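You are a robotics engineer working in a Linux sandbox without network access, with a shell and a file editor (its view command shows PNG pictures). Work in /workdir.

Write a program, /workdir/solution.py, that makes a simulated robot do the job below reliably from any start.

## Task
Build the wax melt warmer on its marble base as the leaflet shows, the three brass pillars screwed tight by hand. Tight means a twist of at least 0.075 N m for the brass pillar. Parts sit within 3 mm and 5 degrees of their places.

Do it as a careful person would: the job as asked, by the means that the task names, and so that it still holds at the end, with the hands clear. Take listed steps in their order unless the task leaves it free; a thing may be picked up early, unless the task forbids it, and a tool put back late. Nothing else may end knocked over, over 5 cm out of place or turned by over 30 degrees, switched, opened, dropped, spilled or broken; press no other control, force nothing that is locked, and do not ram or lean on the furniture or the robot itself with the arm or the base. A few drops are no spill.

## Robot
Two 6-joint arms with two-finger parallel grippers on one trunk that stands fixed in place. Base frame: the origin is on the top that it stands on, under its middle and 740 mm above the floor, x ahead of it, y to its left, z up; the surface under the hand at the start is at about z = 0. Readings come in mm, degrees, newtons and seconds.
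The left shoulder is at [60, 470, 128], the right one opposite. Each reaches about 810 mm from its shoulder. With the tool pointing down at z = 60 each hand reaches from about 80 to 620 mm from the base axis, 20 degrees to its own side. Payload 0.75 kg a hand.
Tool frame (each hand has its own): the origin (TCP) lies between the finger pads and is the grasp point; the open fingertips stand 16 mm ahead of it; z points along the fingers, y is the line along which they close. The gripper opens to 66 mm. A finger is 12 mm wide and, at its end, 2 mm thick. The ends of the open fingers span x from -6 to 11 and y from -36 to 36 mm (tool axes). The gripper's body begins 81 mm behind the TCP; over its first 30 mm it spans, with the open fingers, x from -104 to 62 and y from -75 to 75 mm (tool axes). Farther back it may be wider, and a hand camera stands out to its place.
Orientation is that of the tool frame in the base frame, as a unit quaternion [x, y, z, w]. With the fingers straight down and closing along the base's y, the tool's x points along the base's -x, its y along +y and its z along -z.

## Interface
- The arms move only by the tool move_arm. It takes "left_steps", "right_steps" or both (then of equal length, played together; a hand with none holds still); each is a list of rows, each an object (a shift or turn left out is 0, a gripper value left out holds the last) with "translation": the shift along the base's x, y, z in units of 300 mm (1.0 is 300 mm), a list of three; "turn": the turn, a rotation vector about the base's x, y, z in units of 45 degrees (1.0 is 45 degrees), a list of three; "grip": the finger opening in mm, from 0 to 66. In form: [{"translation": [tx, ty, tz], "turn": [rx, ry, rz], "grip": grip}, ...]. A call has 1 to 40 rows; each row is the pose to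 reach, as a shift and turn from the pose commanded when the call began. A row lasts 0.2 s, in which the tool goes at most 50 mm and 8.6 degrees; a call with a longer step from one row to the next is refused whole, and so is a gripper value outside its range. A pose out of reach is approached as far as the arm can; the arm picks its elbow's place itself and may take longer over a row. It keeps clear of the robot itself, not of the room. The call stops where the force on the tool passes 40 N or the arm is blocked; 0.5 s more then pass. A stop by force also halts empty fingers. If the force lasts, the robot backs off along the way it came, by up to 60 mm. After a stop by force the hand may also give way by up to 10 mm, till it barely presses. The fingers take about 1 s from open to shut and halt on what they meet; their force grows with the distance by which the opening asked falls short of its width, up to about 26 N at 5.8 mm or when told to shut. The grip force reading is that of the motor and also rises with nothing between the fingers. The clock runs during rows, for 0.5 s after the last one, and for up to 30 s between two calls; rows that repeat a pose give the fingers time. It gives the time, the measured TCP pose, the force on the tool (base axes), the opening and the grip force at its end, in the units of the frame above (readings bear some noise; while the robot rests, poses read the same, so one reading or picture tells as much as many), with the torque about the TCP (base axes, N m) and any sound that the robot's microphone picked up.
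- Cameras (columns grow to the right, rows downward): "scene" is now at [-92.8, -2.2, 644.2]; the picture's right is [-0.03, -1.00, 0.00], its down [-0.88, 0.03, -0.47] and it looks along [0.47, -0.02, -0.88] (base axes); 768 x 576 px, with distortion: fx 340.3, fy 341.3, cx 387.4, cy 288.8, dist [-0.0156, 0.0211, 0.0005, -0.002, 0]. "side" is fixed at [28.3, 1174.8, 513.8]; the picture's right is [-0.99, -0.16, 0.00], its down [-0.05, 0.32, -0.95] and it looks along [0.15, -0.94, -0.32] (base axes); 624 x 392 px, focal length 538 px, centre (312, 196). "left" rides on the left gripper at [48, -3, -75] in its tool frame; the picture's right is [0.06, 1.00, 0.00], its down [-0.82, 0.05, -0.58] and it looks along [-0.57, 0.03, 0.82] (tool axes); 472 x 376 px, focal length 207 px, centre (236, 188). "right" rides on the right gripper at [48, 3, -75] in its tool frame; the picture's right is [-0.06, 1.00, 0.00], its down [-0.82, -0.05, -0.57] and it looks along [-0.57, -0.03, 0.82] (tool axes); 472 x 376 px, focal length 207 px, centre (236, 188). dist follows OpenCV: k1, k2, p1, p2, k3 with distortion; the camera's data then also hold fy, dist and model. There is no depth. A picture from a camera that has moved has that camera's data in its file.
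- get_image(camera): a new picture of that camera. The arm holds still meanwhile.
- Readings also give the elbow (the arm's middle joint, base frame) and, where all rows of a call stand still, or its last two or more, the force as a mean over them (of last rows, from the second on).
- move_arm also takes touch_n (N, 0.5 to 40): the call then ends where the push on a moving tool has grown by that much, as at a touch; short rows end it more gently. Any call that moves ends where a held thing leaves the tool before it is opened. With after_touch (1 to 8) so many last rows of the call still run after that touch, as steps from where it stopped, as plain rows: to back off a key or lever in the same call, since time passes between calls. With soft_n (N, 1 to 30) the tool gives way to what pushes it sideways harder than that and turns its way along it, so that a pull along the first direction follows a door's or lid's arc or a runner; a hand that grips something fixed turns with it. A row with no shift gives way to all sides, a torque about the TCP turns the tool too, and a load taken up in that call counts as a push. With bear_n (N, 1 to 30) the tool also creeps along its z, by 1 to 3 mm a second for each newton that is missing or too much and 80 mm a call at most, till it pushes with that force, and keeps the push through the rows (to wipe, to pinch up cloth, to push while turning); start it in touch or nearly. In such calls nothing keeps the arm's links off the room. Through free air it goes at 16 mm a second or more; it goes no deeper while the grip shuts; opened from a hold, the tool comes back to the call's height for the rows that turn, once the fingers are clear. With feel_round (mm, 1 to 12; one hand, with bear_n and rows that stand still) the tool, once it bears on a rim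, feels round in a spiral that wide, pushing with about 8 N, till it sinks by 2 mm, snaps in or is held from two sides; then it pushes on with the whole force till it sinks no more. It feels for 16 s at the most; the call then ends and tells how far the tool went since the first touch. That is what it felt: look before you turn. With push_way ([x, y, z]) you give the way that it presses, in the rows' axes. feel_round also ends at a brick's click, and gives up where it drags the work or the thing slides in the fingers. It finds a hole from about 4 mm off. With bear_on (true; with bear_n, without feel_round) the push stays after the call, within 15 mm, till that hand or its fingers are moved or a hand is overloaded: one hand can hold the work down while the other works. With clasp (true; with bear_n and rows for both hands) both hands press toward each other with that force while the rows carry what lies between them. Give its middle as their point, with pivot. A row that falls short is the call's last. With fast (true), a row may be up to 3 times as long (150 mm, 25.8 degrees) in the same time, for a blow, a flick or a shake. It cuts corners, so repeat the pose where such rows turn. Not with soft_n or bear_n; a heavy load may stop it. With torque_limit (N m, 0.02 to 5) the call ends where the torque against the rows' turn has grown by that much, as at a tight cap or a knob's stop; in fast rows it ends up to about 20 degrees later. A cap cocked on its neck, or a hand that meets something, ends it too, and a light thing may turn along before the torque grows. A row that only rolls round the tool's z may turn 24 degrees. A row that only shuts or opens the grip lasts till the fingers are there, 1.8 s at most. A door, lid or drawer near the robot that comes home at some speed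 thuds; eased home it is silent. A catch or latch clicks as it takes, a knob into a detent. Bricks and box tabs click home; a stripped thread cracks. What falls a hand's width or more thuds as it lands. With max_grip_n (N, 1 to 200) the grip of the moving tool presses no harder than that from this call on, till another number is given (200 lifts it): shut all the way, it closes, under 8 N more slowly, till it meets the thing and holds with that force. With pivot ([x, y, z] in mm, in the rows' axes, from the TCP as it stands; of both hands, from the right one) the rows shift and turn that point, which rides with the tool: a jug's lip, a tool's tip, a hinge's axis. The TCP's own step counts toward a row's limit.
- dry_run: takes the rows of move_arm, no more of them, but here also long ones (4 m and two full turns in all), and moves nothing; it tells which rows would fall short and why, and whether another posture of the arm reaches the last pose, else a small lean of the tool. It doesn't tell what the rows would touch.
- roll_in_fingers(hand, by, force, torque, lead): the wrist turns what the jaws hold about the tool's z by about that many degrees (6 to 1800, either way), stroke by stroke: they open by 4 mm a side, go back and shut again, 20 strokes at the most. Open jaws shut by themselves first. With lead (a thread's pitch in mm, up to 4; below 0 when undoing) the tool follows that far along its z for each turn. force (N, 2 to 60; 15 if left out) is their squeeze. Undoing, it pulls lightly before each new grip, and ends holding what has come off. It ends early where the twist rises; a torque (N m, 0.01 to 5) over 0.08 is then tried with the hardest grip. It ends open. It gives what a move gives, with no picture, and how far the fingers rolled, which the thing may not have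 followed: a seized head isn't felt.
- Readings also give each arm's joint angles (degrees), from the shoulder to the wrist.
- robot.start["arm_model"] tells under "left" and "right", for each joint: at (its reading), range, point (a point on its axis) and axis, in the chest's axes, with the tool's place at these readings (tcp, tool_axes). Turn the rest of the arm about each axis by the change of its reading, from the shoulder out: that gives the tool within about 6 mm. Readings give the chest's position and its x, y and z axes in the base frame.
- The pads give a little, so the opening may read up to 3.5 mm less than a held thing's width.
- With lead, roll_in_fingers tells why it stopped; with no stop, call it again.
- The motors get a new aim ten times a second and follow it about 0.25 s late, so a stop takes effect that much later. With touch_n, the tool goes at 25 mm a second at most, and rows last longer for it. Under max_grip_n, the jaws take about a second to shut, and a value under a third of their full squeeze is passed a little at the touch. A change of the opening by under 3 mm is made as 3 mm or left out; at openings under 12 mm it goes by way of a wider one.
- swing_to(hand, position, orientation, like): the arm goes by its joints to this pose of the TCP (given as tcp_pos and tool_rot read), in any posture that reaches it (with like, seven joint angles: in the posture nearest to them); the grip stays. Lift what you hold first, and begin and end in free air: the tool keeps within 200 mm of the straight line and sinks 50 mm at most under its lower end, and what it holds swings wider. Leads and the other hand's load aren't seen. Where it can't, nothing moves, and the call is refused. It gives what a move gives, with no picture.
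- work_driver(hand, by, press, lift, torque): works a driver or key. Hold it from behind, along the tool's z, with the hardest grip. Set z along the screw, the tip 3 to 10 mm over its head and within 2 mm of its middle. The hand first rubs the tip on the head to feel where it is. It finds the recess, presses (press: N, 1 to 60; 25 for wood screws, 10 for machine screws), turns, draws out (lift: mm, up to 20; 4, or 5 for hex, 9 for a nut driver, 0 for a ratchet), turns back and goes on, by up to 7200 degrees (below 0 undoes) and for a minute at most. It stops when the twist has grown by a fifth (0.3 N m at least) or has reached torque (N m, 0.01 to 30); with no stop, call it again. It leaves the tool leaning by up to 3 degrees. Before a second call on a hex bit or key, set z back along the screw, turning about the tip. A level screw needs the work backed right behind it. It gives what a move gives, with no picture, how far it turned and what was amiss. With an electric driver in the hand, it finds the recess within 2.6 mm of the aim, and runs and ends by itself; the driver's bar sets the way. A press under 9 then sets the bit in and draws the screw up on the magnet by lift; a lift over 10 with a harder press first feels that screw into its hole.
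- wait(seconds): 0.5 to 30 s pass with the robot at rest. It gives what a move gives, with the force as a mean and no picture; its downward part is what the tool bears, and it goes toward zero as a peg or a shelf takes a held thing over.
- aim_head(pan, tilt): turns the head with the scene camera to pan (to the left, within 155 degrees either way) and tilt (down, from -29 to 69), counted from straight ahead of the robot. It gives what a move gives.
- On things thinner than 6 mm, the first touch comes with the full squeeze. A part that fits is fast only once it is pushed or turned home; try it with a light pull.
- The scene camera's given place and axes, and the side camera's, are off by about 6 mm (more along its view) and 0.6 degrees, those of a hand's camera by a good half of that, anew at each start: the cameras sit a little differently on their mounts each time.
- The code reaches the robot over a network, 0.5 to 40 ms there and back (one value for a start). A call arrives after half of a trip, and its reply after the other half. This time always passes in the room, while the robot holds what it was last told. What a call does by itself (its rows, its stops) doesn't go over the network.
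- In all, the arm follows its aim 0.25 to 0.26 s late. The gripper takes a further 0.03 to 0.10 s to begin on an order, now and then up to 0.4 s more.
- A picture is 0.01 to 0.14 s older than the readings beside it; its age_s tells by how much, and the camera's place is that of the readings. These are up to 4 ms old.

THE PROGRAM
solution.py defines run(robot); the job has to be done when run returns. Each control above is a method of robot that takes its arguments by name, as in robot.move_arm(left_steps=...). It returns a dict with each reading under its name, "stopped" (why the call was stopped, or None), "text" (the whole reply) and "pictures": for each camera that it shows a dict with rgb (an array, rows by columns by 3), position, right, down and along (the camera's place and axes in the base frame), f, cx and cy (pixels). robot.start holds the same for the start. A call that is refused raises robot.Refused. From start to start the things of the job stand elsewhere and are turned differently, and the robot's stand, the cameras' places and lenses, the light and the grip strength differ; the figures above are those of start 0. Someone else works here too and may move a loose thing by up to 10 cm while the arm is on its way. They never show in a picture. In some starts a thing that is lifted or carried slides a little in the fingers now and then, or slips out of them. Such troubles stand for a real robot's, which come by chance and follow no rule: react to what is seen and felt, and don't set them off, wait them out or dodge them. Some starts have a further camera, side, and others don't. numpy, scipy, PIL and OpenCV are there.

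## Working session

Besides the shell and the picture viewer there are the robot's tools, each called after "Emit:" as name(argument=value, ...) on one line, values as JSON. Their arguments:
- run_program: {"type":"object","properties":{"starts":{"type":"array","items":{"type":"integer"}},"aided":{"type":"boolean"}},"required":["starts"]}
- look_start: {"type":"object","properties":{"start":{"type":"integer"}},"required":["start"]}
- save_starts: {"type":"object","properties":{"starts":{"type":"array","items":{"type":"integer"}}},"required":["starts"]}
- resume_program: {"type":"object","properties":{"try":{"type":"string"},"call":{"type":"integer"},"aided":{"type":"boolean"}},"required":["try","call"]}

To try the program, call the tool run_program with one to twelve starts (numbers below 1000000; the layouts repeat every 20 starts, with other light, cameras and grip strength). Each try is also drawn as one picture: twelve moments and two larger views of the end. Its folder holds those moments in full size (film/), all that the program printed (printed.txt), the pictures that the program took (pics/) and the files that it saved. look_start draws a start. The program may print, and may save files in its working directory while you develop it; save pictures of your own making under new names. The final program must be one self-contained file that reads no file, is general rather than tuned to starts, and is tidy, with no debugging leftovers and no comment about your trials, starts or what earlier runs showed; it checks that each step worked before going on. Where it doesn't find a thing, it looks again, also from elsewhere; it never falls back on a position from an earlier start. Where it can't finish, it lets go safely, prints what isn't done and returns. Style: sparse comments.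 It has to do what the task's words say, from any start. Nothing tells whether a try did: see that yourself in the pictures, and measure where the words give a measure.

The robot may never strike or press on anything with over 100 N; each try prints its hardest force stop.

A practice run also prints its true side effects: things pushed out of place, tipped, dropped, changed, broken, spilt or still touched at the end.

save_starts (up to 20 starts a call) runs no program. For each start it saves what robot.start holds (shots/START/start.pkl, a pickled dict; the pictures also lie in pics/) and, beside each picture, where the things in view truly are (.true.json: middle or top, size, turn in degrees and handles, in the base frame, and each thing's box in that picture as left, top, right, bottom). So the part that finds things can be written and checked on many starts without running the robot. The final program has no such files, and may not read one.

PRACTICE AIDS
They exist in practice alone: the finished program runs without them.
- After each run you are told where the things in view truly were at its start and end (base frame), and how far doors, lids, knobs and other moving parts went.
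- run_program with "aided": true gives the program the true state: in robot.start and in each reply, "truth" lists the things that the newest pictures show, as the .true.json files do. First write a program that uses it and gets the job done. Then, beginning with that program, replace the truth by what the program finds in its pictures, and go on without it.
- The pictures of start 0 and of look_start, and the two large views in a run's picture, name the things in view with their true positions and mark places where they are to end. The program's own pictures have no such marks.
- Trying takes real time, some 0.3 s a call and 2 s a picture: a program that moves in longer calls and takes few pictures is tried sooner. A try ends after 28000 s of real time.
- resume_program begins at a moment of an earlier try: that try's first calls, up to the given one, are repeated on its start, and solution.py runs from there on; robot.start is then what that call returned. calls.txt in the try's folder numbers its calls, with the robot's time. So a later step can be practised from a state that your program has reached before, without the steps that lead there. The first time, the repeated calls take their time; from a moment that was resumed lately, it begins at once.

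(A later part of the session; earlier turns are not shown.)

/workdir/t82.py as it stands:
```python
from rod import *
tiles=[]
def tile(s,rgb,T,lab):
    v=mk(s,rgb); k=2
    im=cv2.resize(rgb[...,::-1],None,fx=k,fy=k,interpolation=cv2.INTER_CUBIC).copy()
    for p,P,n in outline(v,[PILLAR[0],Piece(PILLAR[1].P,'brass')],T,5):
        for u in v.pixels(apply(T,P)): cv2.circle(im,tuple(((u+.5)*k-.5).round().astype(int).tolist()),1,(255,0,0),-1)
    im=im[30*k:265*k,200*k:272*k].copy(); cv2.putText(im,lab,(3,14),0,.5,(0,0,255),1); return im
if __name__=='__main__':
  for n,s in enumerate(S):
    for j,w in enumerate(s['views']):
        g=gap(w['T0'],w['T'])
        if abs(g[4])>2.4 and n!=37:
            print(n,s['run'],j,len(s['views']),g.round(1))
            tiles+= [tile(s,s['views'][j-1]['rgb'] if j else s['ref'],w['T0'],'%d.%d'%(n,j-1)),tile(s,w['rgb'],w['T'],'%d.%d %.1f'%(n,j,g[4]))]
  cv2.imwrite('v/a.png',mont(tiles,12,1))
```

```bash
cd /workdir && diff -r src src_v4; cat t86.py; cat rod.py; cat xslide.py; cat dbg.py
```

```text
diff -r src/c_models.py src_v4/c_models.py
30d29
< PILLAR_TOP = [Piece(PILLAR[0].P, "brass", heights=(75, 100)), Piece(PILLAR[1].P, "brass")]
diff -r src/f_job.py src_v4/f_job.py
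49,53c49,53
<     """How far along its axis a pillar's top must be moved to lie on edges and look as it did when it was gripped."""
<     steps = np.array([[z, y] for z in np.arange(-34, 34, 0.5) for y in np.arange(-1.5, 1.6, 0.5)])
<     shifts = steps @ [pillar.T[:3, 2], across]
<     likeness = np.corrcoef(pillar.crown, view.relief(apply(pillar.T, CROWN) + shifts[:, None]))[0, 1:]
<     return steps[np.nanargmax(likeness + 2 * match(view, PILLAR_TOP, pillar.T, shifts, 1.5, 1)), 0]
---
>     """How far along its axis a pillar's top must be moved to look as it did when it was gripped."""
>     shifts = np.array([[z, y] for z in np.arange(-17, 4, 0.25) for y in np.arange(-1.5, 1.6, 0.5)])
>     reliefs = view.relief(apply(pillar.T, CROWN) + (shifts @ [pillar.T[:3, 2], across])[:, None])
>     likeness = np.corrcoef(pillar.crown, reliefs)[0, 1:]
>     return shifts[likeness.argmax(), 0] if likeness.max() > 0.5 else 0.0
219,221c219,220
<             for again in range(3):
<                 if again:
<                     refit([0.15, 0.5, 0.1, 0.4, swing, 0.4])
---
>             for _ in range(2):
>                 refit([0.15, 0.5, 0.1, 0.4, swing, 0.4])
454c453
<         """Shut the fingers on the thing that lies between them, and lift it."""
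---
>         self.approach(arm, thing, grasp, open_width(thing))
547d545
<                 self.approach(arm, thing, grasp, open_width(thing))
672,674c670,671
<             grasp = inv(thing.T) @ take
<             thing.put(best_match([arm.look()], thing.body, [thing.T], grid(6, 1), 1.5)[1])
<             take = thing.T @ grasp
---
>             seen = best_match([arm.look()], thing.body, [thing.T], grid(6, 1), 1.5)[1]
>             take = seen @ inv(thing.T) @ take
677c674,679
<             self.pick(arm, thing, grasp)
---
>             arm.grip(0, thing.force)
>             if arm.holds(thing):
>                 thing.put(seen, arm)
>             else:
>                 arm.grip(open_width(thing))
>             arm.move(self.lifted(arm, arm.T, 35), speed=50, free=False)
from rod import *
import core
from t82 import tile
S2=pickle.load(open('rods.pkl','rb'))
class A:
    children=[]; T=np.eye(4)
    def holds(s,t): return True
def one(s,rgb,T0,pressed):
    a=A(); a.children=[]; t=Thing('p',PILLAR,(0,0,0),8); t.put(s['local'],a); t.crown=mk(s,s['ref']).relief(apply(t.T,CROWN)); t.put(T0,a)
    Job.in_hand(None,mk(s,rgb),a,pressed); return t.T
def job(a):
    kind,n=a; out=[]
    if kind=='x':
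        s=X[n]; T=s['local']
        for w in s['views']:
            T=one(s,w['rgb'],T,False); out.append((kind,n,0,gap(s['local']@flat(0,0,s['z']),T),T))
    else:
        s=S2[n]; T=s['local']
        for j,w in enumerate(s['views']):
            T=one(s,w['rgb'],T,j>2); old=s['views'][j+1]['T0'] if j+1<len(s['views']) else w['T']
            out.append((kind,n,j,gap(old,T),T))
    return out
from multiprocessing import Pool
R=sum(Pool(2).map(job,[('x',n) for n in range(len(X))]+[('s',n) for n in range(len(S2))]),[])
pickle.dump(R,open('rodres.pkl','wb'))
for kind in 'xs':
    g=np.array([r[3] for r in R if r[0]==kind]); print(kind,len(g),'median abs',np.median(abs(g),0),'95%',np.percentile(abs(g),95,axis=0))
tiles=[]
for k,n,j,g,T in R:
    if norm(g[:3])>3 and k=='s' or norm(g[:3])>4:
        print(k,n,j,g.round(1)); s=(X if k=='x' else S2)[n]; tiles.append(tile(s,s['views'][j]['rgb'],T,'%s%d.%d'%(k,n,j)))
cv2.imwrite('v/a.png',mont(tiles[:26],13,.9))
from dev import *
S=pickle.load(open('rods.pkl','rb'))
def mk(s,rgb):
    v=View.__new__(View); v.rgb,v.f,v.c,v.T,v.maps=rgb,s['f'],s['c'],s['mount'],{}
    v.solids=solids(fingers(13),np.eye(4)); return v
import gzip
X=[s for f in sorted(glob.glob('runs/0[45][0-9]_start*/slides.pkl.gz')) for s in pickle.load(gzip.open(f))]
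for s in X: s['z']=(inv(s['local'])@s['true'])[2,3]
for n,s in enumerate(S): s['z']={27:-2.5,37:-19,107:-25}.get(n,0); s['views']=s['views'][:2]
S[37]['views']=S[37]['views'][:1]
ALL=X+[S[37],S[107]]+[s for n,s in enumerate(S) if n not in(37,107)]
X[17]['z']=-28

import gzip
SAMPLES = []
_add = Job.add_pillar
def add(J):
    rng = np.random.default_rng(int(J.base.T[0, 3] * 1000) + len(SAMPLES))
    loose = [t for t in J.all if t.model is PILLAR and t.parent is not J.base]
    seats = [s for seat in vacant(J.base, STUDS) for s in turns(seat, 15)]
    _, arm, grasp, seat, thing = min((J.plan(t, J.base, seats) + (t,) for t in loose), key=score_of)
    block, hole = thing.parent, thing.local
    for d in rng.permutation([rng.uniform(-10, -3), rng.uniform(3, 12), rng.uniform(12, 20), rng.uniform(20, 28)])[:3]:
        J.approach(arm, thing, grasp, 32)
        arm.grip(0); v = arm.look(); before = arm.T
        aside = apply(inv(arm.T) @ thing.T, UP * thing.grip)[1]
        s = dict(run='x', ref=v.rgb, f=v.f, c=v.c, mount=arm.mount, local=inv(arm.T) @ nudge(thing.T, np.r_[-arm.T[:3, 1] * aside, 0, 0, 0]), views=[])
        arm.grip(24); arm.move(raised(before, d), speed=50); arm.settle(raised(before, d), before[:3, 3] + UP * d, 0.7)
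        J.pick(arm, thing, grasp)
        s['true'] = thing.local
        for h in (42, 15):
            goal = arm.eased(J.base.T @ seat @ flat(0, 0, h) @ inv(thing.local))
            J.travel(arm, goal); s['views'].append(dict(rgb=arm.look().rgb))
        SAMPLES.append(s); pickle.dump(SAMPLES, gzip.open('slides.pkl.gz', 'wb', 1))
        J.place(arm, thing, block, hole, HOLE_DEPTH); J.withdraw(arm, thing)
    _add(J)
Job.add_pillar = add
_steps = Job.steps
Job.steps = lambda J: _steps(J)[:6]
def say(*a): log(*a)


import pickle, sys
np.set_printoptions(suppress=True, linewidth=200, precision=1)
LOG = open('log.txt', 'w')
def log(*a): print(*a, file=LOG, flush=True)
def say(*a): log(*a); print(*a)
FITS, _fit, _send, _look = [], fit, Arm.send, Arm.look
def fit(view, model, T, sigma, reaches=(6, 4, 3, 2, 2), frame=None):
    r = _fit(view, model, T, sigma, reaches, frame)
    who = sys._getframe(1)
    if who.f_code.co_name not in ('find_on_table', 'find_leaflet', 'find_mount'):
        th = who.f_locals.get('thing'); name = th.name if th else ''
        FITS.append(dict(who=who.f_code.co_name.replace('refit', 'in_hand'), by=sys._getframe(2).f_code.co_name, name=name, rgb=view.rgb, f=view.f, c=view.c, cam=view.T.copy(), solids=list(view.solids), model=model, T0=T, T=r[0], sigma=sigma, frame=frame, share=r[1], count=r[2]))
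        log('      fit%d' % (len(FITS) - 1), FITS[-1]['by'], who.f_code.co_name, name, '%.2f %d' % r[1:], gap(T, r[0]) if frame is None else gap(inv(frame) @ T, inv(frame) @ r[0]))
    return r
def dump():
    import gzip
    class P(pickle.Pickler):
        def reducer_override(s, o):
            if isinstance(o, Piece): return dict, (dict(o.__dict__, pid=id(o)),)
            return NotImplemented
    with gzip.open('fits.pkl.gz', 'wb', 1) as f: P(f).dump(FITS)
    pickle.dump(MOVES, open('moves.pkl', 'wb'))
MOVES = []
def _logsend(self, commands, **o):
    c0, q0 = self.command.copy(), self.q.copy()
    try: return _send(self, commands, **o)
    finally:
        MOVES.append(dict(side=self.side, c0=c0, q0=q0, commands=np.array(commands), q=self.q.copy(), offset=self.offset.copy(), o=o, held=len(self.children), t=self.reply['time'], who=sys._getframe(3).f_code.co_name, force=self.reply[self.side + '_ft_force'], torque=self.reply[self.side + '_wrist_torque'], opening=self.opening))
        snd = {k: v for k, v in self.reply.items() if 'sound' in k or 'heard' in k}
        if any(snd.values()): say('  SOUND', now(self), snd)
Arm.send = _logsend
class Count:
    def __init__(s, robot, n=0): s.robot, s.n, s.start, s.Refused, s.last = robot, n, robot.start, robot.Refused, robot.start
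    def __getattr__(s, name):
        def call(**k):
            s.last = getattr(s.robot, name)(**k); s.n += 1
            return s.last
        return call
def checkpoint(J, tag):
    owners = J.all + J.arms
    st = dict(n=J.robot.n, things=[(owners.index(t.parent) if t.parent else None, t.local, t.lost) for t in J.all],
              arms=[{k: v for k, v in a.__dict__.items() if k not in ('robot', 'children')} for a in J.arms],
              job=dict(wall=J.wall, scenery=[(p.P, T) for p, T in J.scenery], head_shift=J.head_shift))
    pickle.dump(st, open('ck_%s.pkl' % tag, 'wb')); log('CK', tag, J.robot.n)
def restore(robot, path):
    st = pickle.load(open(path, 'rb'))
    class Dummy:
        start = pickle.load(open('/workdir/shots/0/start.pkl', 'rb'))
    J = Job(Dummy); J.robot = Count(robot, st['n']); owners = J.all + J.arms
    for a, d in zip(J.arms, st['arms']): d.pop('width'); a.__dict__.update(d); a.robot = J.robot
    for t in J.all: t.children = []
    for t, (p, L, *lost) in zip(J.all, st['things']):
        t.parent, t.local, t.lost = None if p is None else owners[p], L, any(lost)
        if t.parent: t.parent.children.append(t)
    J.wall = 700.; J.__dict__.update(st['job'])
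    J.scenery = solids(LEAFLET, J.leaflet) if 'leaflet' in st['job'] else [(Piece(P), T) for P, T in J.scenery]
    return J
def trace(cls, name, post):
    f = getattr(cls, name)
    def g(self, *a, **k):
        r = f(self, *a, **k); post(self, r, *a, **k); return r
    setattr(cls, name, g)
def now(a): return 't%d c%d f%d' % (a.reply['time'], a.robot.n, len(FITS))
HOPS = []
trace(Job, 'pick', lambda J, r, arm, thing, grasp: log(' pick', now(arm), arm.side[0], thing.name, 'tilt %d' % round(lean(grasp)), 'open', arm.opening, gap(inv(grasp), thing.local)))
trace(Job, 'place', lambda J, r, arm, thing, parent, seat, depth: log(' place', now(arm), thing.name))
_move = Arm.move
def _m(self, *g, **k):
    r = _move(self, *g, **k); fr = sys._getframe(1)
    if fr.f_code.co_name == '_drop': fr = fr.f_back
    if fr.f_code.co_name == 'place' and k.get('free') is False:
        L = fr.f_locals; log('   down', L['aside'], L['dz'], gap(np.eye(4), inv(L['target']()) @ L['thing'].T), self.reply[self.side+'_ft_force'])
        if L['dz'] == presses(L['thing'], L['depth'])[0][0]: HOPS.append(L['thing'].name.split()[-1][:3])
    return r
Arm.move = _m
_inh = Job.in_hand
def _i(self, view, arm, pressed):
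    t = arm.children[0]; before = t.local
    _inh(self, view, arm, pressed); g = gap(before, t.local)
    if norm(g[:3]) > 3 or norm(g[3:]) > 2.5: say('  SLID', now(arm), arm.children[0].name, g)
Job.in_hand = _i
_cs = crown_shift
def crown_shift(view, pillar, across):
    r = _cs(view, pillar, across); log('      crown', r, '%.2f' % np.corrcoef(pillar.crown, view.relief(apply(pillar.T @ flat(0, 0, r), CROWN)))[0, 1]); return r
def _seated(J, r, arm, thing):
    f = FITS[-1]; log(' seated', r, thing.name, '%.2f' % f['share'], gap(f['T0'], f['T']))
trace(Job, 'seated', _seated)
def _twist(arm, r, *a, **k):
    if 'torque_limit' in k: log('   twist', now(arm), arm.side[0], 'tilt %d' % lean(arm.T), k['torque_limit'], 'by %.0f' % (arm.q[5] - arm.q5), 'STOP' if not r else '', arm.opening)
    arm.q5 = arm.q[5]
trace(Arm, 'roll', _twist); trace(Arm, 'follow', _twist)
TURNS = []
trace(Job, 'screw', lambda J, r, pillar: (TURNS.append(round(pillar.turned)), log(' screwed', pillar.turned, J.base.T[:2, 3], '%.1f' % heading(J.base.T[:, 0]))))
trace(Job, 'find', lambda J, r, thing: say('  FOUND', thing.name, thing.T[:3, 3], getattr(thing.parent, 'name', bool(thing.parent))))
_rec = Job.recover
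def _r(self):
    a = max(self.arms, key=lambda a: a.reply['time'])
    say('  TROUBLE', now(a), str(sys.exc_info()[1])[:110], a.opening, a.T[:3, 3]); log(a.reply['text']); _rec(self)
Job.recover = _r
RESUME = None
def run(robot):
    J = restore(robot, '/workdir/runs/%s/ck_%d.pkl' % RESUME) if RESUME else Job(Count(robot))
    try:
        for i, (name, step) in enumerate(J.steps()):
            if RESUME and i < RESUME[1]: continue
            if i: checkpoint(J, i)
            step()
            if not i: log([a.offset for a in J.arms], J.head_shift, [t.name for t in J.all if t.lost])
    except Failure as e: say('FAILURE', name, e)
    finally:
        try: J.finish()
        finally: print(' '.join(HOPS), TURNS); dump()
_bm = best_match
def best_match(views, model, poses, shifts, blur, count=1):
    r = _bm(views, model, poses, shifts, blur, count)
    if model is PANE_FACE:
        v = views[0]
        FITS.append(dict(who='plumb', by='plumb', name='face', rgb=v.rgb, f=v.f, c=v.c, cam=v.T.copy(), solids=list(v.solids), model=model, T0=poses[len(poses) // 2], T=r[1], sigma=0, frame=None, share=r[0], count=0))
        HOPS.append('%.2f' % r[0])
    return r
```

```bash
cd /workdir && sed -n 318,555p src/f_job.py
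```

```text
        for other in self.arms:
            if other is not arm:
                self.park(other)
        self.cross(arm, goal, **options)

    def cross(self, arm, goal, **options):
        """Up, across at the least height that clears everything, and down."""
        if arm.adrift:
            arm.anchor()
        start, room = arm.T, self.room(arm.children)
        balls = self.balls(arm, max(arm.opening, options.get("grip", 0)))
        low = norm(gap(start, goal)[:2]) < 60 or (arm.children and not any(thing.lost for thing in self.all))
        routes = []
        for z in range(40 if low else 140, 340, 20):
            a, b = (self.lifted(arm, T, z - T[2, 3]) if z > T[2, 3] + 4 else T for T in (start, goal))
            legs = [(start, a), (b, goal)]
            worst = min(room.clearance(T, balls) for T in arm.between(a, b, np.linspace(0, 1, 25)))
            ends = min(room.clearance(T, balls) for leg in legs for T in arm.between(*leg, [0.25, 0.5, 0.75]))
            routes.append((min(worst, ends + 15), [T for T in (a, b) if T is not start and T is not goal]))
            if worst > 20:
                break
        arm.move(*max(routes, key=score_of)[1], goal, speed=130 if arm.children else 200, **options)

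    def park(self, arm):
        goal = arm.aim(arm.shoulder + [230, arm.sign * 20, 130])
        if arm.parked:
            return
        if not self.scenery:
            arm.anchor()
            arm.move(goal, speed=200)
        else:
            self.cross(arm, goal)
        arm.parked = True

    def recover(self):
        """Note what has left the fingers, and get clear after a stop."""
        for arm in self.arms:
            for thing in arm.children:
                if not arm.holds(thing):
                    thing.put(level(thing.T))
                    thing.lost = thing.fell = True
            with suppress(Trouble):
                if arm.shut and not arm.children:
                    arm.grip(min(66, arm.opening + 10))
                if arm.adrift:
                    arm.stops.append(arm.T)
                    arm.move(self.lifted(arm, arm.T, 40), speed=60, free=False)

    def persist(self, action, tries):
        stops = sum(len(arm.stops) for arm in self.arms)
        for _ in range(tries):
            try:
                for thing in self.all:
                    if thing.lost:
                        self.find(thing)
                return action()
            except (Trouble, self.robot.Refused) as trouble:
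                why = str(trouble)
                self.recover()
            if sum(len(arm.stops) for arm in self.arms) > stops + 3:
                break
        raise Failure(why)

    # -- Choosing an arm and a grasp --

    def effort(self, arm, thing, T, lift, room, balls):
        """What speaks against this tool pose with a straight lift from it; infinite if it cannot be."""
        if not (arm.reaches(T) and arm.reaches(raised(T, lift))):
            return np.inf
        gaps = np.min([room.gaps(raised(T, dz), balls) for dz in (0, 20, 40)], 0)
        if gaps.min() < (6 if thing.model is PANE else 1):
            return np.inf
        roll, far = abs(ik(arm.shoulder, T)[5]), max(0, stretch(arm.shoulder, raised(T, lift)) - 540)
        stops = sum(norm(gap(S, T)[:2]) < 30 and norm(gap(S, T)[3:]) < 20 for S in arm.stops)
        tight = (np.maximum(0, 16 - gaps) ** 2).sum()
        return 0.2 * tight + 0.05 * roll + 0.15 * far + 0.01 * max(0, far - 20) ** 2 + 25 * stops

    def grasps(self, thing):
        """Each way (effort, arm, grasp) to take a thing."""
        if thing.parent in self.arms:
            yield 0, thing.parent, inv(thing.local)
            return
        room, balls = self.room([thing, thing.parent]), hand_balls(open_width(thing))
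        for tilt in (8, 14, 20) if thing.model is PANE else (0, 8, -8, 15, -15, 22, 30, 38):
            for arm in self.arms:
                for direction in (0, 180) if thing.period == 180 else np.arange(0, 360, 15) - heading(thing.T[:, 0]):
                    grasp = grasp_of(thing.grip, direction, tilt)
                    T = thing.upright() @ grasp
                    awkward = max(tilt, -2 * tilt)
                    if thing.model is PLATE:
                        awkward += max(0, 20 - abs(wrap(direction - 60, 120)))  # no pin hole would be in sight
                    yield awkward + self.effort(arm, thing, T, 22 if thing.parent else 10, room, balls), arm, grasp

    def plan(self, thing, parent, seats):
        """The best (effort, arm, grasp, seat) to take a thing to one of these seats on its parent, or on the table."""
        room, balls = self.room([thing, parent]), hand_balls(min(66, thing.width + 6))
        best, known = (np.inf, None, None, None), {}
        for taking, arm, grasp in self.grasps(thing):
            for seat in seats if taking < best[0] else ():
                T = (parent.T @ seat if parent else seat) @ grasp
                key = (arm, *T.round(1).flat)
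                if key not in known:
                    known[key] = self.effort(arm, thing, T, 16, room, balls)
                if taking + known[key] < best[0]:
                    best = (taking + known[key], arm, grasp, seat)
        return best

    # -- Taking and setting down --

    def approach(self, arm, thing, grasp, opening):
        """Bring the open fingers round a thing."""
        planned, clear = thing.T, thing.height - apply(grasp, UP * 16)[2] + 8

        def goal(dz):
            return self.lifted(arm, thing.upright() @ grasp, dz)

        for radius in (45, 12, 12):
            self.travel(arm, goal(clear + 18), grip=opening)
            before = thing.T
            self.track(arm.look(), thing.root(), radius, (5, 5, 1, 0.4, 0.4, 3))
            moved = gap(planned, thing.T)
            if norm(moved[:3]) > 15 or abs(moved[5]) > 8:
                raise Trouble("the %s has moved" % thing.name)
            if norm(gap(before, thing.T)[:2]) < 4:
                break
        if opening < thing.width + 12:
            arm.move(goal(clear), speed=70)
            arm.settle(goal(clear), apply(goal(clear), UP * 16), 1.0)
        arm.move(goal(10), goal(0), speed=70)
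        arm.settle(goal(0), apply(goal(0), UP * 8), 1.0, 4)

    def withdraw(self, arm, thing):
        arm.grip(min(66, thing.width + (6 if thing.model is WAX else 8)))
        arm.move(self.lifted(arm, arm.T, thing.T[2, 3] + thing.height - arm.T[2, 3] + 42), speed=70)

    def pick(self, arm, thing, grasp):
        """Shut the fingers on the thing that lies between them, and lift it."""
        arm.grip(0, thing.force)
        thing.likely, thing.misses = [(thing.parent, thing.local)], 0
        if not arm.holds(thing):
            arm.grip(open_width(thing))
            arm.move(self.lifted(arm, arm.T, 40), speed=70)
            thing.lost = True
            raise Trouble("the fingers missed the %s" % thing.name)
        aside = apply(inv(arm.T) @ thing.T, UP * thing.grip)[1]
        thing.put(nudge(thing.T, np.r_[-arm.T[:3, 1] * aside, 0, 0, 0]), arm)
        if thing.model is PANE:  # the flat pads square it
            thing.local = nudge(inv(grasp), gap(inv(grasp), thing.local) * [1, 0, 1, 0, 1, 0])
        if thing.model is PILLAR:
            thing.crown = arm.look().relief(apply(thing.T, CROWN))
        arm.move(raised(arm.T, 22), speed=50, free=False)
        if not arm.holds(thing):
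            raise Trouble("the %s has left the fingers" % thing.name)

    def entry(self, thing, depth, again=0):
        """The point that enters first, the thing's pose at the mouth of its seat, and its way in.

        A pane feels for its slot with one corner, and with the other one after a miss."""
        if thing.model is not PANE:
            return np.zeros(3), flat(0, 0, depth), []
        side = np.sign(thing.local[0, 0]) * (-1) ** again
        mouth = raised(pitched(5 * side, 4), depth)
        feel = ((0, 0, -3), (0, 2, -3), (0, -2, -3), (0, 0, -5), (5.5, 0, -5))
        way = [flat(x * side, y, z) @ mouth for x, y, z in feel]
        return np.array([side * 33.7, 0, 0]), mouth, way + [flat(side, 0, depth - 7)]

    def place(self, arm, thing, parent, seat, depth):
        """Lower the held thing into its seat, which is that deep; lift and aim anew while it stays on the rim."""
        def target():
            return parent.T @ seat if parent else seat

        def goal(T):
            return arm.eased(target() @ T @ inv(thing.local), apply(target() @ T, tip))

        def look(pressed):
            view, before = arm.look(), target()
            self.in_hand(view, arm, pressed)
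            if parent and thing.model is not PLATE:
                self.track(view, parent.root(), 6)
            if norm(gap(before, target())[:2]) > 12 or lean(goal(np.eye(4)) @ thing.local @ inv(target())) > 3.5:
                raise Trouble("the %s or its place has moved" % thing.name)

        def off():
            return (inv(target()) @ thing.T)[:3, 3]

        thing.likely, thing.misses = [(parent, seat)] + thing.likely[-1:], thing.misses + 1
        tip, mouth, way = self.entry(thing, depth)
        self.travel(arm, goal(raised(mouth, 22)))
        look(thing.misses > 1 and thing.model is not PANE)
        asides = [(0, 0)] * 3
        if thing.model is not PANE or thing.misses > 2:
            asides += [(0, 1.5), (0, -1.5), (1.5, 0), (-1.5, 0)]
        for again, aside in enumerate(asides):
            tip, mouth, way = self.entry(thing, depth, again)
            arm.move(goal(raised(mouth, 8)), speed=50)
            look(again)
            over = flat(*aside, 3) @ mouth
            arm.move(goal(over), speed=50)
            arm.settle(goal(over), apply(target() @ over, tip), 0.7)
            for dz, left in presses(thing, depth):
                arm.move(*(goal(flat(*aside) @ T) for T in way * (dz == -3) + [flat(0, 0, dz)]), speed=25, free=False)
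                down = off()[2] < left and norm(off()[:2]) < 4
                if down or off()[2] > depth - 1 > 1:
                    break
            if down and thing.model in (WAX, PILLAR):
                look(False)
                beside, above = (1.3, 4.5) if thing.model is WAX else (3, 3.5)
                down = norm(off()[:2]) < beside and off()[2] < above
            if down and arm.holds(thing):
                return thing.put(target(), parent)
        raise Trouble("the %s does not go in" % thing.name)

    def bring(self, things, parent, seats, depth, tries=14, direct=False):
        """Take one of these things to one of these seats. A pillar on its stud stays in the fingers."""
        def attempt():
            for thing in things:
                if thing.parent is parent and any(np.allclose(thing.local, seat) for seat in seats):
                    return thing
            _, arm, grasp, seat, thing = min((self.plan(t, parent, seats) + (t,) for t in things), key=score_of)
            stuck = thing.parent is arm and thing.misses > (0 if thing.model is PLATE else 2)
            if not direct and (arm is None or stuck):
                things[:] = [self.relay(things, parent, seats)]
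                raise Trouble("the %s needs another grasp" % thing.name)
            if arm is None:
                raise Trouble("the %s is out of reach" % thing.name)
            if thing.parent is not arm:
                if thing.model is PLATE and parent:
                    self.travel(arm, self.lifted(arm, parent.T @ seat @ grasp, 35))
                    self.track(arm.look(), parent, 12)
                self.approach(arm, thing, grasp, open_width(thing))
                self.pick(arm, thing, grasp)
            things[:] = [thing]
            self.place(arm, thing, parent, seat, depth)
            if thing.model is not PILLAR or parent is not self.base:
                self.withdraw(arm, thing)
                if not self.seated(arm, thing):
                    raise Trouble("the %s does not sit right" % thing.name)
            return thing
```

```bash
cd /workdir && cat src/b_vision.py src/c_models.py
```

```text
# ---- Vision: outlines of known shapes are fitted to colour edges ----

# Weights of red, green and blue (each over the brightness) and of the log brightness.
TINTS = dict(brass=(0, 1, -1, 0), marble=(0, -1, 1, 0), teal=(-1, 1.3, -0.3, 0), red=(1, -1, 0, 0),
             purple=(0.3, -1, 0.7, 0), amber=(1, -1.6, 0.6, 0.1), wood=(1, -1, 0, -0.4),
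             black=(0, 0, 0, -0.6), white=(-0.5, -0.7, 1.2, 0), china=(-0.5, -0.7, 1.2, 0.3),
             any=(-0.5, -0.7, 1.2, 0.5))


class View:
    def __init__(self, picture, T=None):
        self.rgb = np.asarray(picture["rgb"])
        self.f = np.array([picture["f"], picture.get("fy", picture["f"])])
        self.c = np.array([picture["cx"], picture["cy"]]) - 0.5
        if picture.get("dist") is not None:
            K = np.array([[self.f[0], 0, self.c[0]], [0, self.f[1], self.c[1]], [0, 0, 1]])
            self.rgb = cv2.undistort(self.rgb, K, np.array(picture["dist"], float))
        axes = np.array([picture["right"], picture["down"], picture["along"]]).T
        self.T = pose(rot(rotvec(axes)), picture["position"]) if T is None else T
        self.solids = []
        self.maps = {}

    def tint(self, name, blur=0.0):
        """How much each pixel has of a tint. The tint "hole" is its difference from what lies around it."""
        if (name, blur) not in self.maps:
            x = cv2.GaussianBlur(self.rgb.astype(np.float32), (0, 0), 0.6)
            if blur:
                m = cv2.GaussianBlur(self.tint(name), (0, 0), blur)
            elif name == "hole":
                d = np.log((x + 12) / (cv2.medianBlur(self.rgb, 31) + np.float32(12)))
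                m = np.minimum(np.hypot(d.mean(2), 2 * (d[..., 0] - d[..., 2])), 0.35)
            else:
                y = x.mean(2) + 12
                m = x @ np.float32(TINTS[name][:3]) / y + np.log(y) * TINTS[name][3]
            self.maps[name, blur] = m
        return self.maps[name, blur]

    def relief(self, P):
        """How sharply the brightness changes at these points."""
        logs = np.log(cv2.GaussianBlur(self.rgb.astype(np.float32), (0, 0), 0.8).mean(2) + 12)
        return sample(np.hypot(*np.gradient(logs)) ** 0.5, self.pixels(P))

    def pixels(self, P):
        C = apply(inv(self.T), P)
        return C[..., :2] / np.maximum(C[..., 2:], 1) * self.f + self.c

    def framed(self, uv):
        return ((uv > 3) & (uv < np.array(self.rgb.shape[1::-1]) - 4)).all(-1)

    def hidden(self, P, solids, tint=None):
        """Which points lie behind one of these (piece, pose) pairs, or before one of this tint."""
        out = np.zeros(len(P), bool)
        clear = 1 - 2.5 / norm(P - self.T[:3, 3], axis=1)
        for piece, T in solids:
            W = inv(T)
            eye = apply(W, self.T[:3, 3])
            rate = (apply(W, P) - eye) @ piece.planes[:, :3].T
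            t = (piece.halo - piece.planes @ np.r_[eye, 1]) / np.where(rate == 0, 1e-9, rate)
            enter = np.where(rate < 0, t, 0).max(1)
            out |= enter < np.minimum(np.where(rate >= 0, t, 9).min(1), 9 if tint and piece.tint == tint else clear)
        return out


class Piece:
    """The convex hull of some points. Its outline counts in a range of heights, and where it lies within another's."""

    def __init__(self, points, tint=None, sign=1, solid=True, heights=(-1e9, 1e9), within=None, halo=0.5):
        self.P, self.tint, self.sign, self.within, self.halo = points, tint, sign, within, halo
        self.heights = np.array(heights)
        self.planes = np.unique(ConvexHull(points).equations.round(4), axis=0) if solid else None

    def at(self, T):
        piece = copy.copy(self)
        piece.P, piece.heights = apply(T, self.P), self.heights + T[2, 3]
        piece.within = None if self.within is None else apply(T, self.within)
        piece.planes = None if self.planes is None else self.planes @ inv(T)
        return piece


def lathe(*profile, at=(0, 0), n=48):
    a = np.arange(n) * 2 * np.pi / n
    unit = np.c_[np.cos(a), np.sin(a)] * (1 + (np.pi / n) ** 2 / 3)
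    return np.vstack([np.c_[unit * r + at, np.full(n, z)] for r, z in profile])


def box(xs, ys, zs):
    return np.array([[x, y, z] for x in xs for y in ys for z in zs], float)


def as_balls(points, radius=0.0):
    return np.c_[points, np.full(len(points), radius)]


def solids(model, T):
    return [(piece, T) for piece in model if piece.planes is not None]


def sample(image, uv):
    return map_coordinates(image, uv.reshape(-1, 2).T[::-1], order=1, mode="nearest").reshape(uv.shape[:-1])


def silhouette(view, P):
    uv = view.pixels(P)
    k = cv2.convexHull(uv.astype(np.float32), returnPoints=False)[:, 0]
    side = np.roll(uv[k], -1, 0) - uv[k]
    length = norm(side, axis=1) + 1e-9
    return k, uv[k], length, side[:, ::-1] * [1, -1] / length[:, None]


def outline(view, model, T, spacing=3.0, masked=True):
    """For each piece: points of its visible outline (in the thing's frame) and their normals in the picture."""
    out = []
    for piece in model:
        if not piece.tint:
            continue
        world = apply(T, piece.P)
        k, _, length, normal = silhouette(view, world)
        ends = np.r_[0, np.cumsum(length)]
        along = np.arange(spacing / 2, ends[-1], max(spacing, ends[-1] / 800))
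        i = np.searchsorted(ends, along) - 1
        depth = np.maximum(apply(inv(view.T), world[k])[:, 2], 1)
        a = (along - ends[i]) / length[i]
        a = (a * depth[i] / (a * depth[i] + (1 - a) * np.roll(depth, -1)[i]))[:, None]
        P = piece.P[k[i]] * (1 - a) + piece.P[np.roll(k, -1)[i]] * a
        world = apply(T, P)
        uv = view.pixels(world)
        ok = (P[:, 2] > piece.heights[0]) & (P[:, 2] < piece.heights[1])
        others = [s for s in solids(model, T) if s[0] is not piece] + (view.solids if masked else [])
        ok[ok] = ~view.hidden(world[ok], others, piece.planes is not None and piece.tint)
        if masked:
            ok &= view.framed(uv)
        if piece.within is not None:
            _, corner, _, out_of = silhouette(view, apply(T, piece.within))
            ok &= (uv @ out_of.T - (corner * out_of).sum(1)).max(1) < 0
        if ok.any():
            out.append((piece, P[ok], normal[i[ok]] * piece.sign))
    return out


def edges(view, tint, uv, normal, reach):
    """Offset along each normal, and strength, of the nearest fall in this tint within each point's reach."""
    t = np.arange(-np.ceil(reach.max()) - 1.5, np.ceil(reach.max()) + 1.6, 0.5)
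    line = uv[:, None] + t[:, None] * normal[:, None]
    across = (normal[:, ::-1] * [1, -1])[:, None]
    profile = sum(sample(view.tint(tint), line + s * across) for s in (-1, 0, 1)) / 3
    fall = profile[:, :-4] - profile[:, 4:]
    before, here, after, t = fall[:, :-2], fall[:, 1:-1], fall[:, 2:], t[3:-3]
    far = abs(t) / reach[:, None]
    peaks = np.where((here >= before) & (here > after) & (far <= 1), np.maximum(here, 0), 0)
    best = np.arange(len(uv)), np.argmax(np.sqrt(peaks) * (1 - 0.5 * far ** 2), 1)
    a, b, c = before[best], here[best], after[best]
    return t[best[1]] + 0.25 * np.clip((a - c) / np.minimum(a - 2 * b + c, -1e-6), -1, 1), peaks[best]


def match(view, model, T, shifts, blur, count):
    """How well the outline lies on edges, for each shift of T. Starting from a high count favours long outlines."""
    total = np.zeros(len(shifts))
    for piece, P, normal in outline(view, model, T, 5, masked=False):
        uv = view.pixels(apply(T, P) + shifts[:, None])
        m = view.tint(piece.tint, blur)
        fall = sample(m, uv - normal * blur) - sample(m, uv + normal * blur)
        fall = abs(fall) if piece.tint == "any" else fall
        total += (np.maximum(fall / (abs(fall) + 0.08), -0.4) * view.framed(uv)).sum(1)
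        count += len(P)
    return total / count


def best_match(views, model, poses, shifts, blur, count=1):
    """The best score among all shifts of these poses, and where it is reached."""
    scores = np.array([np.mean([match(view, model, T, shifts, blur, count) for view in views], 0) for T in poses])
    i, k = np.unravel_index(scores.argmax(), scores.shape)
    return scores[i, k], flat(*shifts[k]) @ poses[i]


def grid(radius, step, heights=(0,)):
    g = np.arange(-round(radius / step), round(radius / step) + 1) * step
    return np.array([[x, y, z] for x in g for y in g for z in heights if np.hypot(x, y) <= radius + step / 2])


def search(view, model, T, radius, step, yaws=(0,), blur=1.5):
    return best_match([view], model, [nudge(T, [0, 0, 0, 0, 0, yaw]) for yaw in yaws], grid(radius, step), blur)


def fit(view, model, T, sigma, reaches=(6, 4, 3, 2, 2), frame=None):
    """Refine a pose whose doubt in a frame is sigma. Gives it, the share of the outline that matches, and the count."""
    x, prior = np.zeros(7), np.diag(np.r_[sigma, 0.3] ** -2.0)
    frame = T if frame is None else frame
    local = inv(frame) @ T

    def moved(x):
        return frame @ pose(rot(x[3:6]), x[:3]) @ local

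    for widest in reaches:
        parts = outline(view, model, moved(x))
        if not parts:
            return T, 0.0, 0
        P, normal = (np.concatenate([part[i] for part in parts]) for i in (1, 2))
        tints = np.concatenate([[piece.tint] * len(points) for piece, points, _ in parts])

        def across(x):
            return (view.pixels(apply(moved(x), P)) * normal).sum(1) + x[6]

        J = np.array([across(x + d) - across(x) for d in np.eye(7) * 0.02]).T / 0.02
        doubt = norm(J[:, :6] * sigma, axis=1)
        reach = np.maximum(2, widest * doubt / doubt.max())
        uv, offset, strength = view.pixels(apply(moved(x), P)), np.zeros(len(P)), np.zeros(len(P))
        for tint in set(tints):
            k = tints == tint
            offset[k], strength[k] = edges(view, tint, uv[k], normal[k], reach[k])
        target = across(x) - x[6] + offset
        for tolerance in (0.5, 0.35, 0.25):
            miss = across(x) - target
            weight = np.clip(strength / 0.1, 0, 1) * (strength > 0.03) / (1 + (miss / (tolerance * reach)) ** 2) ** 2
            x = x - np.linalg.solve(J.T @ (J * weight[:, None]) + prior, J.T @ (weight * miss) + prior @ x)
    good = (strength > 0.03) & (abs(across(x) - target) < 1.2)
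    return moved(x), good.mean(), good.sum()


# ---- The things, each with its origin in the middle of its underside ----

DECK, SLOT_R, STUD_R = 18.0, 39.0, 56.0
THIRDS = (0, 120, 240)
HOLES, SLOTS = ([flat(0, y, z) for y in (-50, 0, 50)] for z in (6, 10))
STUDS = [flat(0, 0, 0, a) @ flat(STUD_R, 0, DECK + 3) for a in THIRDS]
CHANNELS = [flat(0, 0, 0, a + 60) @ flat(SLOT_R, 0, DECK, 90) for a in THIRDS]
STUD_DEPTH, CHANNEL_DEPTH, HOLE_DEPTH, SLOT_DEPTH = 7.0, 12.0, 16.0, 14.0
SCREW_GRIP = 59.0


def rim(r, z, tint, sign=1, at=(0, 0), n=48):
    return Piece(lathe((r, z), at=at, n=n), tint, sign, solid=False)


def sector(r0, r1, z0, z1, angle):
    section = box((r0, r1 / np.cos(np.radians(15))), [0], (z0, z1))
    return np.vstack([section @ rz(angle + a).T for a in (-15, 15)])


BASE = ([Piece(box((SLOT_R - 4.5, SLOT_R + 4.5), (-37, 37), (DECK, 30)) @ rz(a + 60).T, "brass") for a in THIRDS]
        + [Piece(lathe((26.75, DECK), (26.75, 23.2)), "brass", halo=-1.5),
           Piece(lathe((70, 0), (70, DECK - 1.3), (68.7, DECK)), "marble", halo=-1.5),
           Piece(lathe((24.6, 23.2)), "brass", -1, False, within=lathe((23.6, DECK)))])
HOLDER = [rim(22.5, 26, "teal"), Piece(lathe((23, 0), (23, 25.5)), halo=0.2)]
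LIGHT = [rim(17.9, 16, "red"), Piece(lathe((19, 0), (19, 16)), halo=0.2)]
PILLAR = [Piece(lathe((6.5, 0), (6.5, 95), n=24), "brass", halo=1.0), Piece(lathe((3, 95), (3, 101), (1, 105), n=8))]
PILLAR_TOP = [Piece(PILLAR[0].P, "brass", heights=(75, 100)), Piece(PILLAR[1].P, "brass")]
CROWN = lathe(*[(r, z) for z in range(86, 105) for r in (1, 2.5, 4, 5.5) if r < 3 or z < 96], n=10)
PANE = [Piece(box((-33.7, 33.7), (-1.5, 1.5), (0, 76)), "amber")]
PANE_CORNERS = np.array([[x + d * step, y, z] for x, z, step in ((-33.7, 76, -1.2), (33.7, 76, 0.6), (33.7, 0, 1.2))
                         for d in (-3, -1.5, -0.6, 0.6, 1.5, 3) for y in (-3.3, -0.5, 0.5, 3.3)])
PANE_FACE = [Piece(PANE[0].P, "amber", heights=(16, 80))]
LEANING_PANE = [Piece(PANE[0].P, halo=2.0)]
PIN_HOLES = [rim(3.9, 5.8, "hole", 1, rz(a)[:2, 0] * STUD_R, 16) for a in THIRDS]
SECTORS = [Piece(sector(25.5, r, 0, z, a), halo=0) for r, z in ((67, 5), (27, 16.5)) for a in range(0, 360, 30)]
PLATE = [Piece(lathe((67.3, 0), (67.3, 5)), "black", solid=False), rim(24.85, 16.5, "white", -1)] + PIN_HOLES + SECTORS
DISH = [rim(30, 22.4, "china"), Piece(lathe((24, 0), (30, 6.5), (30, 22)), halo=-0.5)]
WAX = [Piece(lathe((15.5, 0), (16.6, 17.6), (9, 20)), "purple")]
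COLLAR = Piece(lathe((27.75, 5), (27.75, 16.5)), "any", halo=-3, heights=(6, 20))
# The round things as they show from any side, for when they have fallen.
BODIES = dict(holder=[Piece(lathe((23, 0), (23, 26)), "teal", halo=1), rim(19.3, 26, "black")],
              light=[Piece(LIGHT[1].P, "white", halo=0.2), LIGHT[0], rim(19, 0, "any"), rim(19, 16, "any")],
              dish=[Piece(DISH[1].P, "china", halo=-0.5), DISH[0], rim(27, 22.4, "black"), rim(24, 0, "china")],
              plate=PLATE[:2] + SECTORS[:12] + [COLLAR], wax=WAX)
BLOCK = [Piece(box((-20.7, 20.7), (-74.8, 74.8), (0, 22)), "wood", halo=-1)]
STAND = ([Piece(box((-45, 45), (-75, 75), (0, 10)), "wood", halo=-1)]
         + [Piece(box((-40, 40), (-6, 6), (0, SLOT_DEPTH)), halo=0).at(slot) for slot in SLOTS])
LEAFLET = [Piece(np.array([[x, y, z] for y in (-210, 210) for x, z in ((0, 0), (193, 265), (196, 263), (4, 0))]),
                 "white", heights=(-1, 70))]
WALL = [Piece(box((0, 200), (-1500, 1500), (0, 900)))]
FINGER = np.array([[17.09, 21.69, -31.04], [7.7, 0.66, 15.85], [-1.62, -0.07, 13.88], [-22.1, 5.66, -42.42],
                   [19, 45, -50], [19, 45, -66], [-30, 8, -66], [-30, 45, -66]])
ROBOT = ([Piece(lathe((105, 0), (105, 20), at=(60, y), n=12)) for y in (-470, 470)]
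         + [Piece(lathe((70, 0), (70, 150), at=(60, y), n=12)) for y in (-470, 470)]
         + [Piece(np.vstack([lathe((50, 0), (50, 80), n=12), lathe((25, 640), at=(-150, 0), n=12)]))])


def fingers(opening):
    return [Piece((FINGER + [0, opening / 2, 0]) * [1, side, 1], halo=1.0) for side in (1, -1)]


def finger_edges(opening):
    return [Piece(piece.P[:4], "black", solid=False, heights=(-25, 20)) for piece in fingers(opening)]


def hand_balls(opening):
    """Balls (x, y, z, radius) that cover the hand, in the tool frame."""
    finger = [(2, 2, 11, 5), (2, 5, 0, 8), (7, 11, -20, 9), (-9, 9, -20, 9), (10, 20, -45, 12), (-14, 18, -45, 12),
              (8, 28, -70, 14), (-14, 28, -70, 14)]
    balls = [(x, side * (y + opening / 2), z, r) for x, y, z, r in finger for side in (1, -1)]
    balls += [(x, y, -98, 18) for x in (-15, 15) for y in (-50, -25, 0, 25, 50)]
    return np.array(balls + [(48, 0, -78, 14), (-88, 10, -110, 19), (-88, -10, -110, 19), (-55, 0, -125, 22),
                             (0, 0, -145, 45), (0, 0, -200, 45)], float)


class Thing:
    """A thing that stands on the table, sits on another thing or is held by an arm."""

    def __init__(self, name, model, colour, size, period=None, width=0.0, grip=0.0, force=200):
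        self.name, self.model, self.colour, self.size, self.period = name, model, np.array(colour), size, period
        self.width, self.grip, self.force = width, grip, force
        self.height = max(piece.P[:, 2].max() for piece in model)
        self.parent, self.local, self.children = None, np.eye(4), []
        self.body, self.lost, self.fell, self.likely, self.not_at = None, False, False, [], []
        self.misses, self.turned, self.crown = 0, 0.0, None

    @property
    def T(self):
        return self.parent.T @ self.local if self.parent else self.local

    def upright(self):
        """The pose, stood upright about the point where the thing is gripped. A pane keeps its pitch."""
        R = rz(heading(self.T[:, 0])) @ ry(-np.degrees(np.arcsin(self.T[2, 0])) if self.model is PANE else 0)
        return pose(R, apply(self.T, UP * self.grip) - R[:, 2] * self.grip)

    def put(self, T, parent=None):
        if self.parent:
            self.parent.children.remove(self)
        if parent:
            parent.children.append(self)
        self.parent, self.local = parent, inv(parent.T) @ T if parent else T

    def hull(self):
        axis = np.outer(range(0, int(self.height), 15), UP)
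        return np.vstack([piece.P[::1 + len(piece.P) // 24] for piece in self.model] + [axis])

    def family(self):
        return [self] + [thing for child in self.children for thing in child.family()]

    def assembly(self):
        pieces = list(self.model)
        for child in self.children:
            model = LEANING_PANE if self.model is BASE and child.model is PANE else child.assembly()
            pieces += [piece.at(child.local) for piece in model]
        return pieces

    def root(self):
        return self.parent.root() if isinstance(self.parent, Thing) else self

    def yaws(self, step):
        return np.arange(0, self.period, step) if self.period else [0]
```

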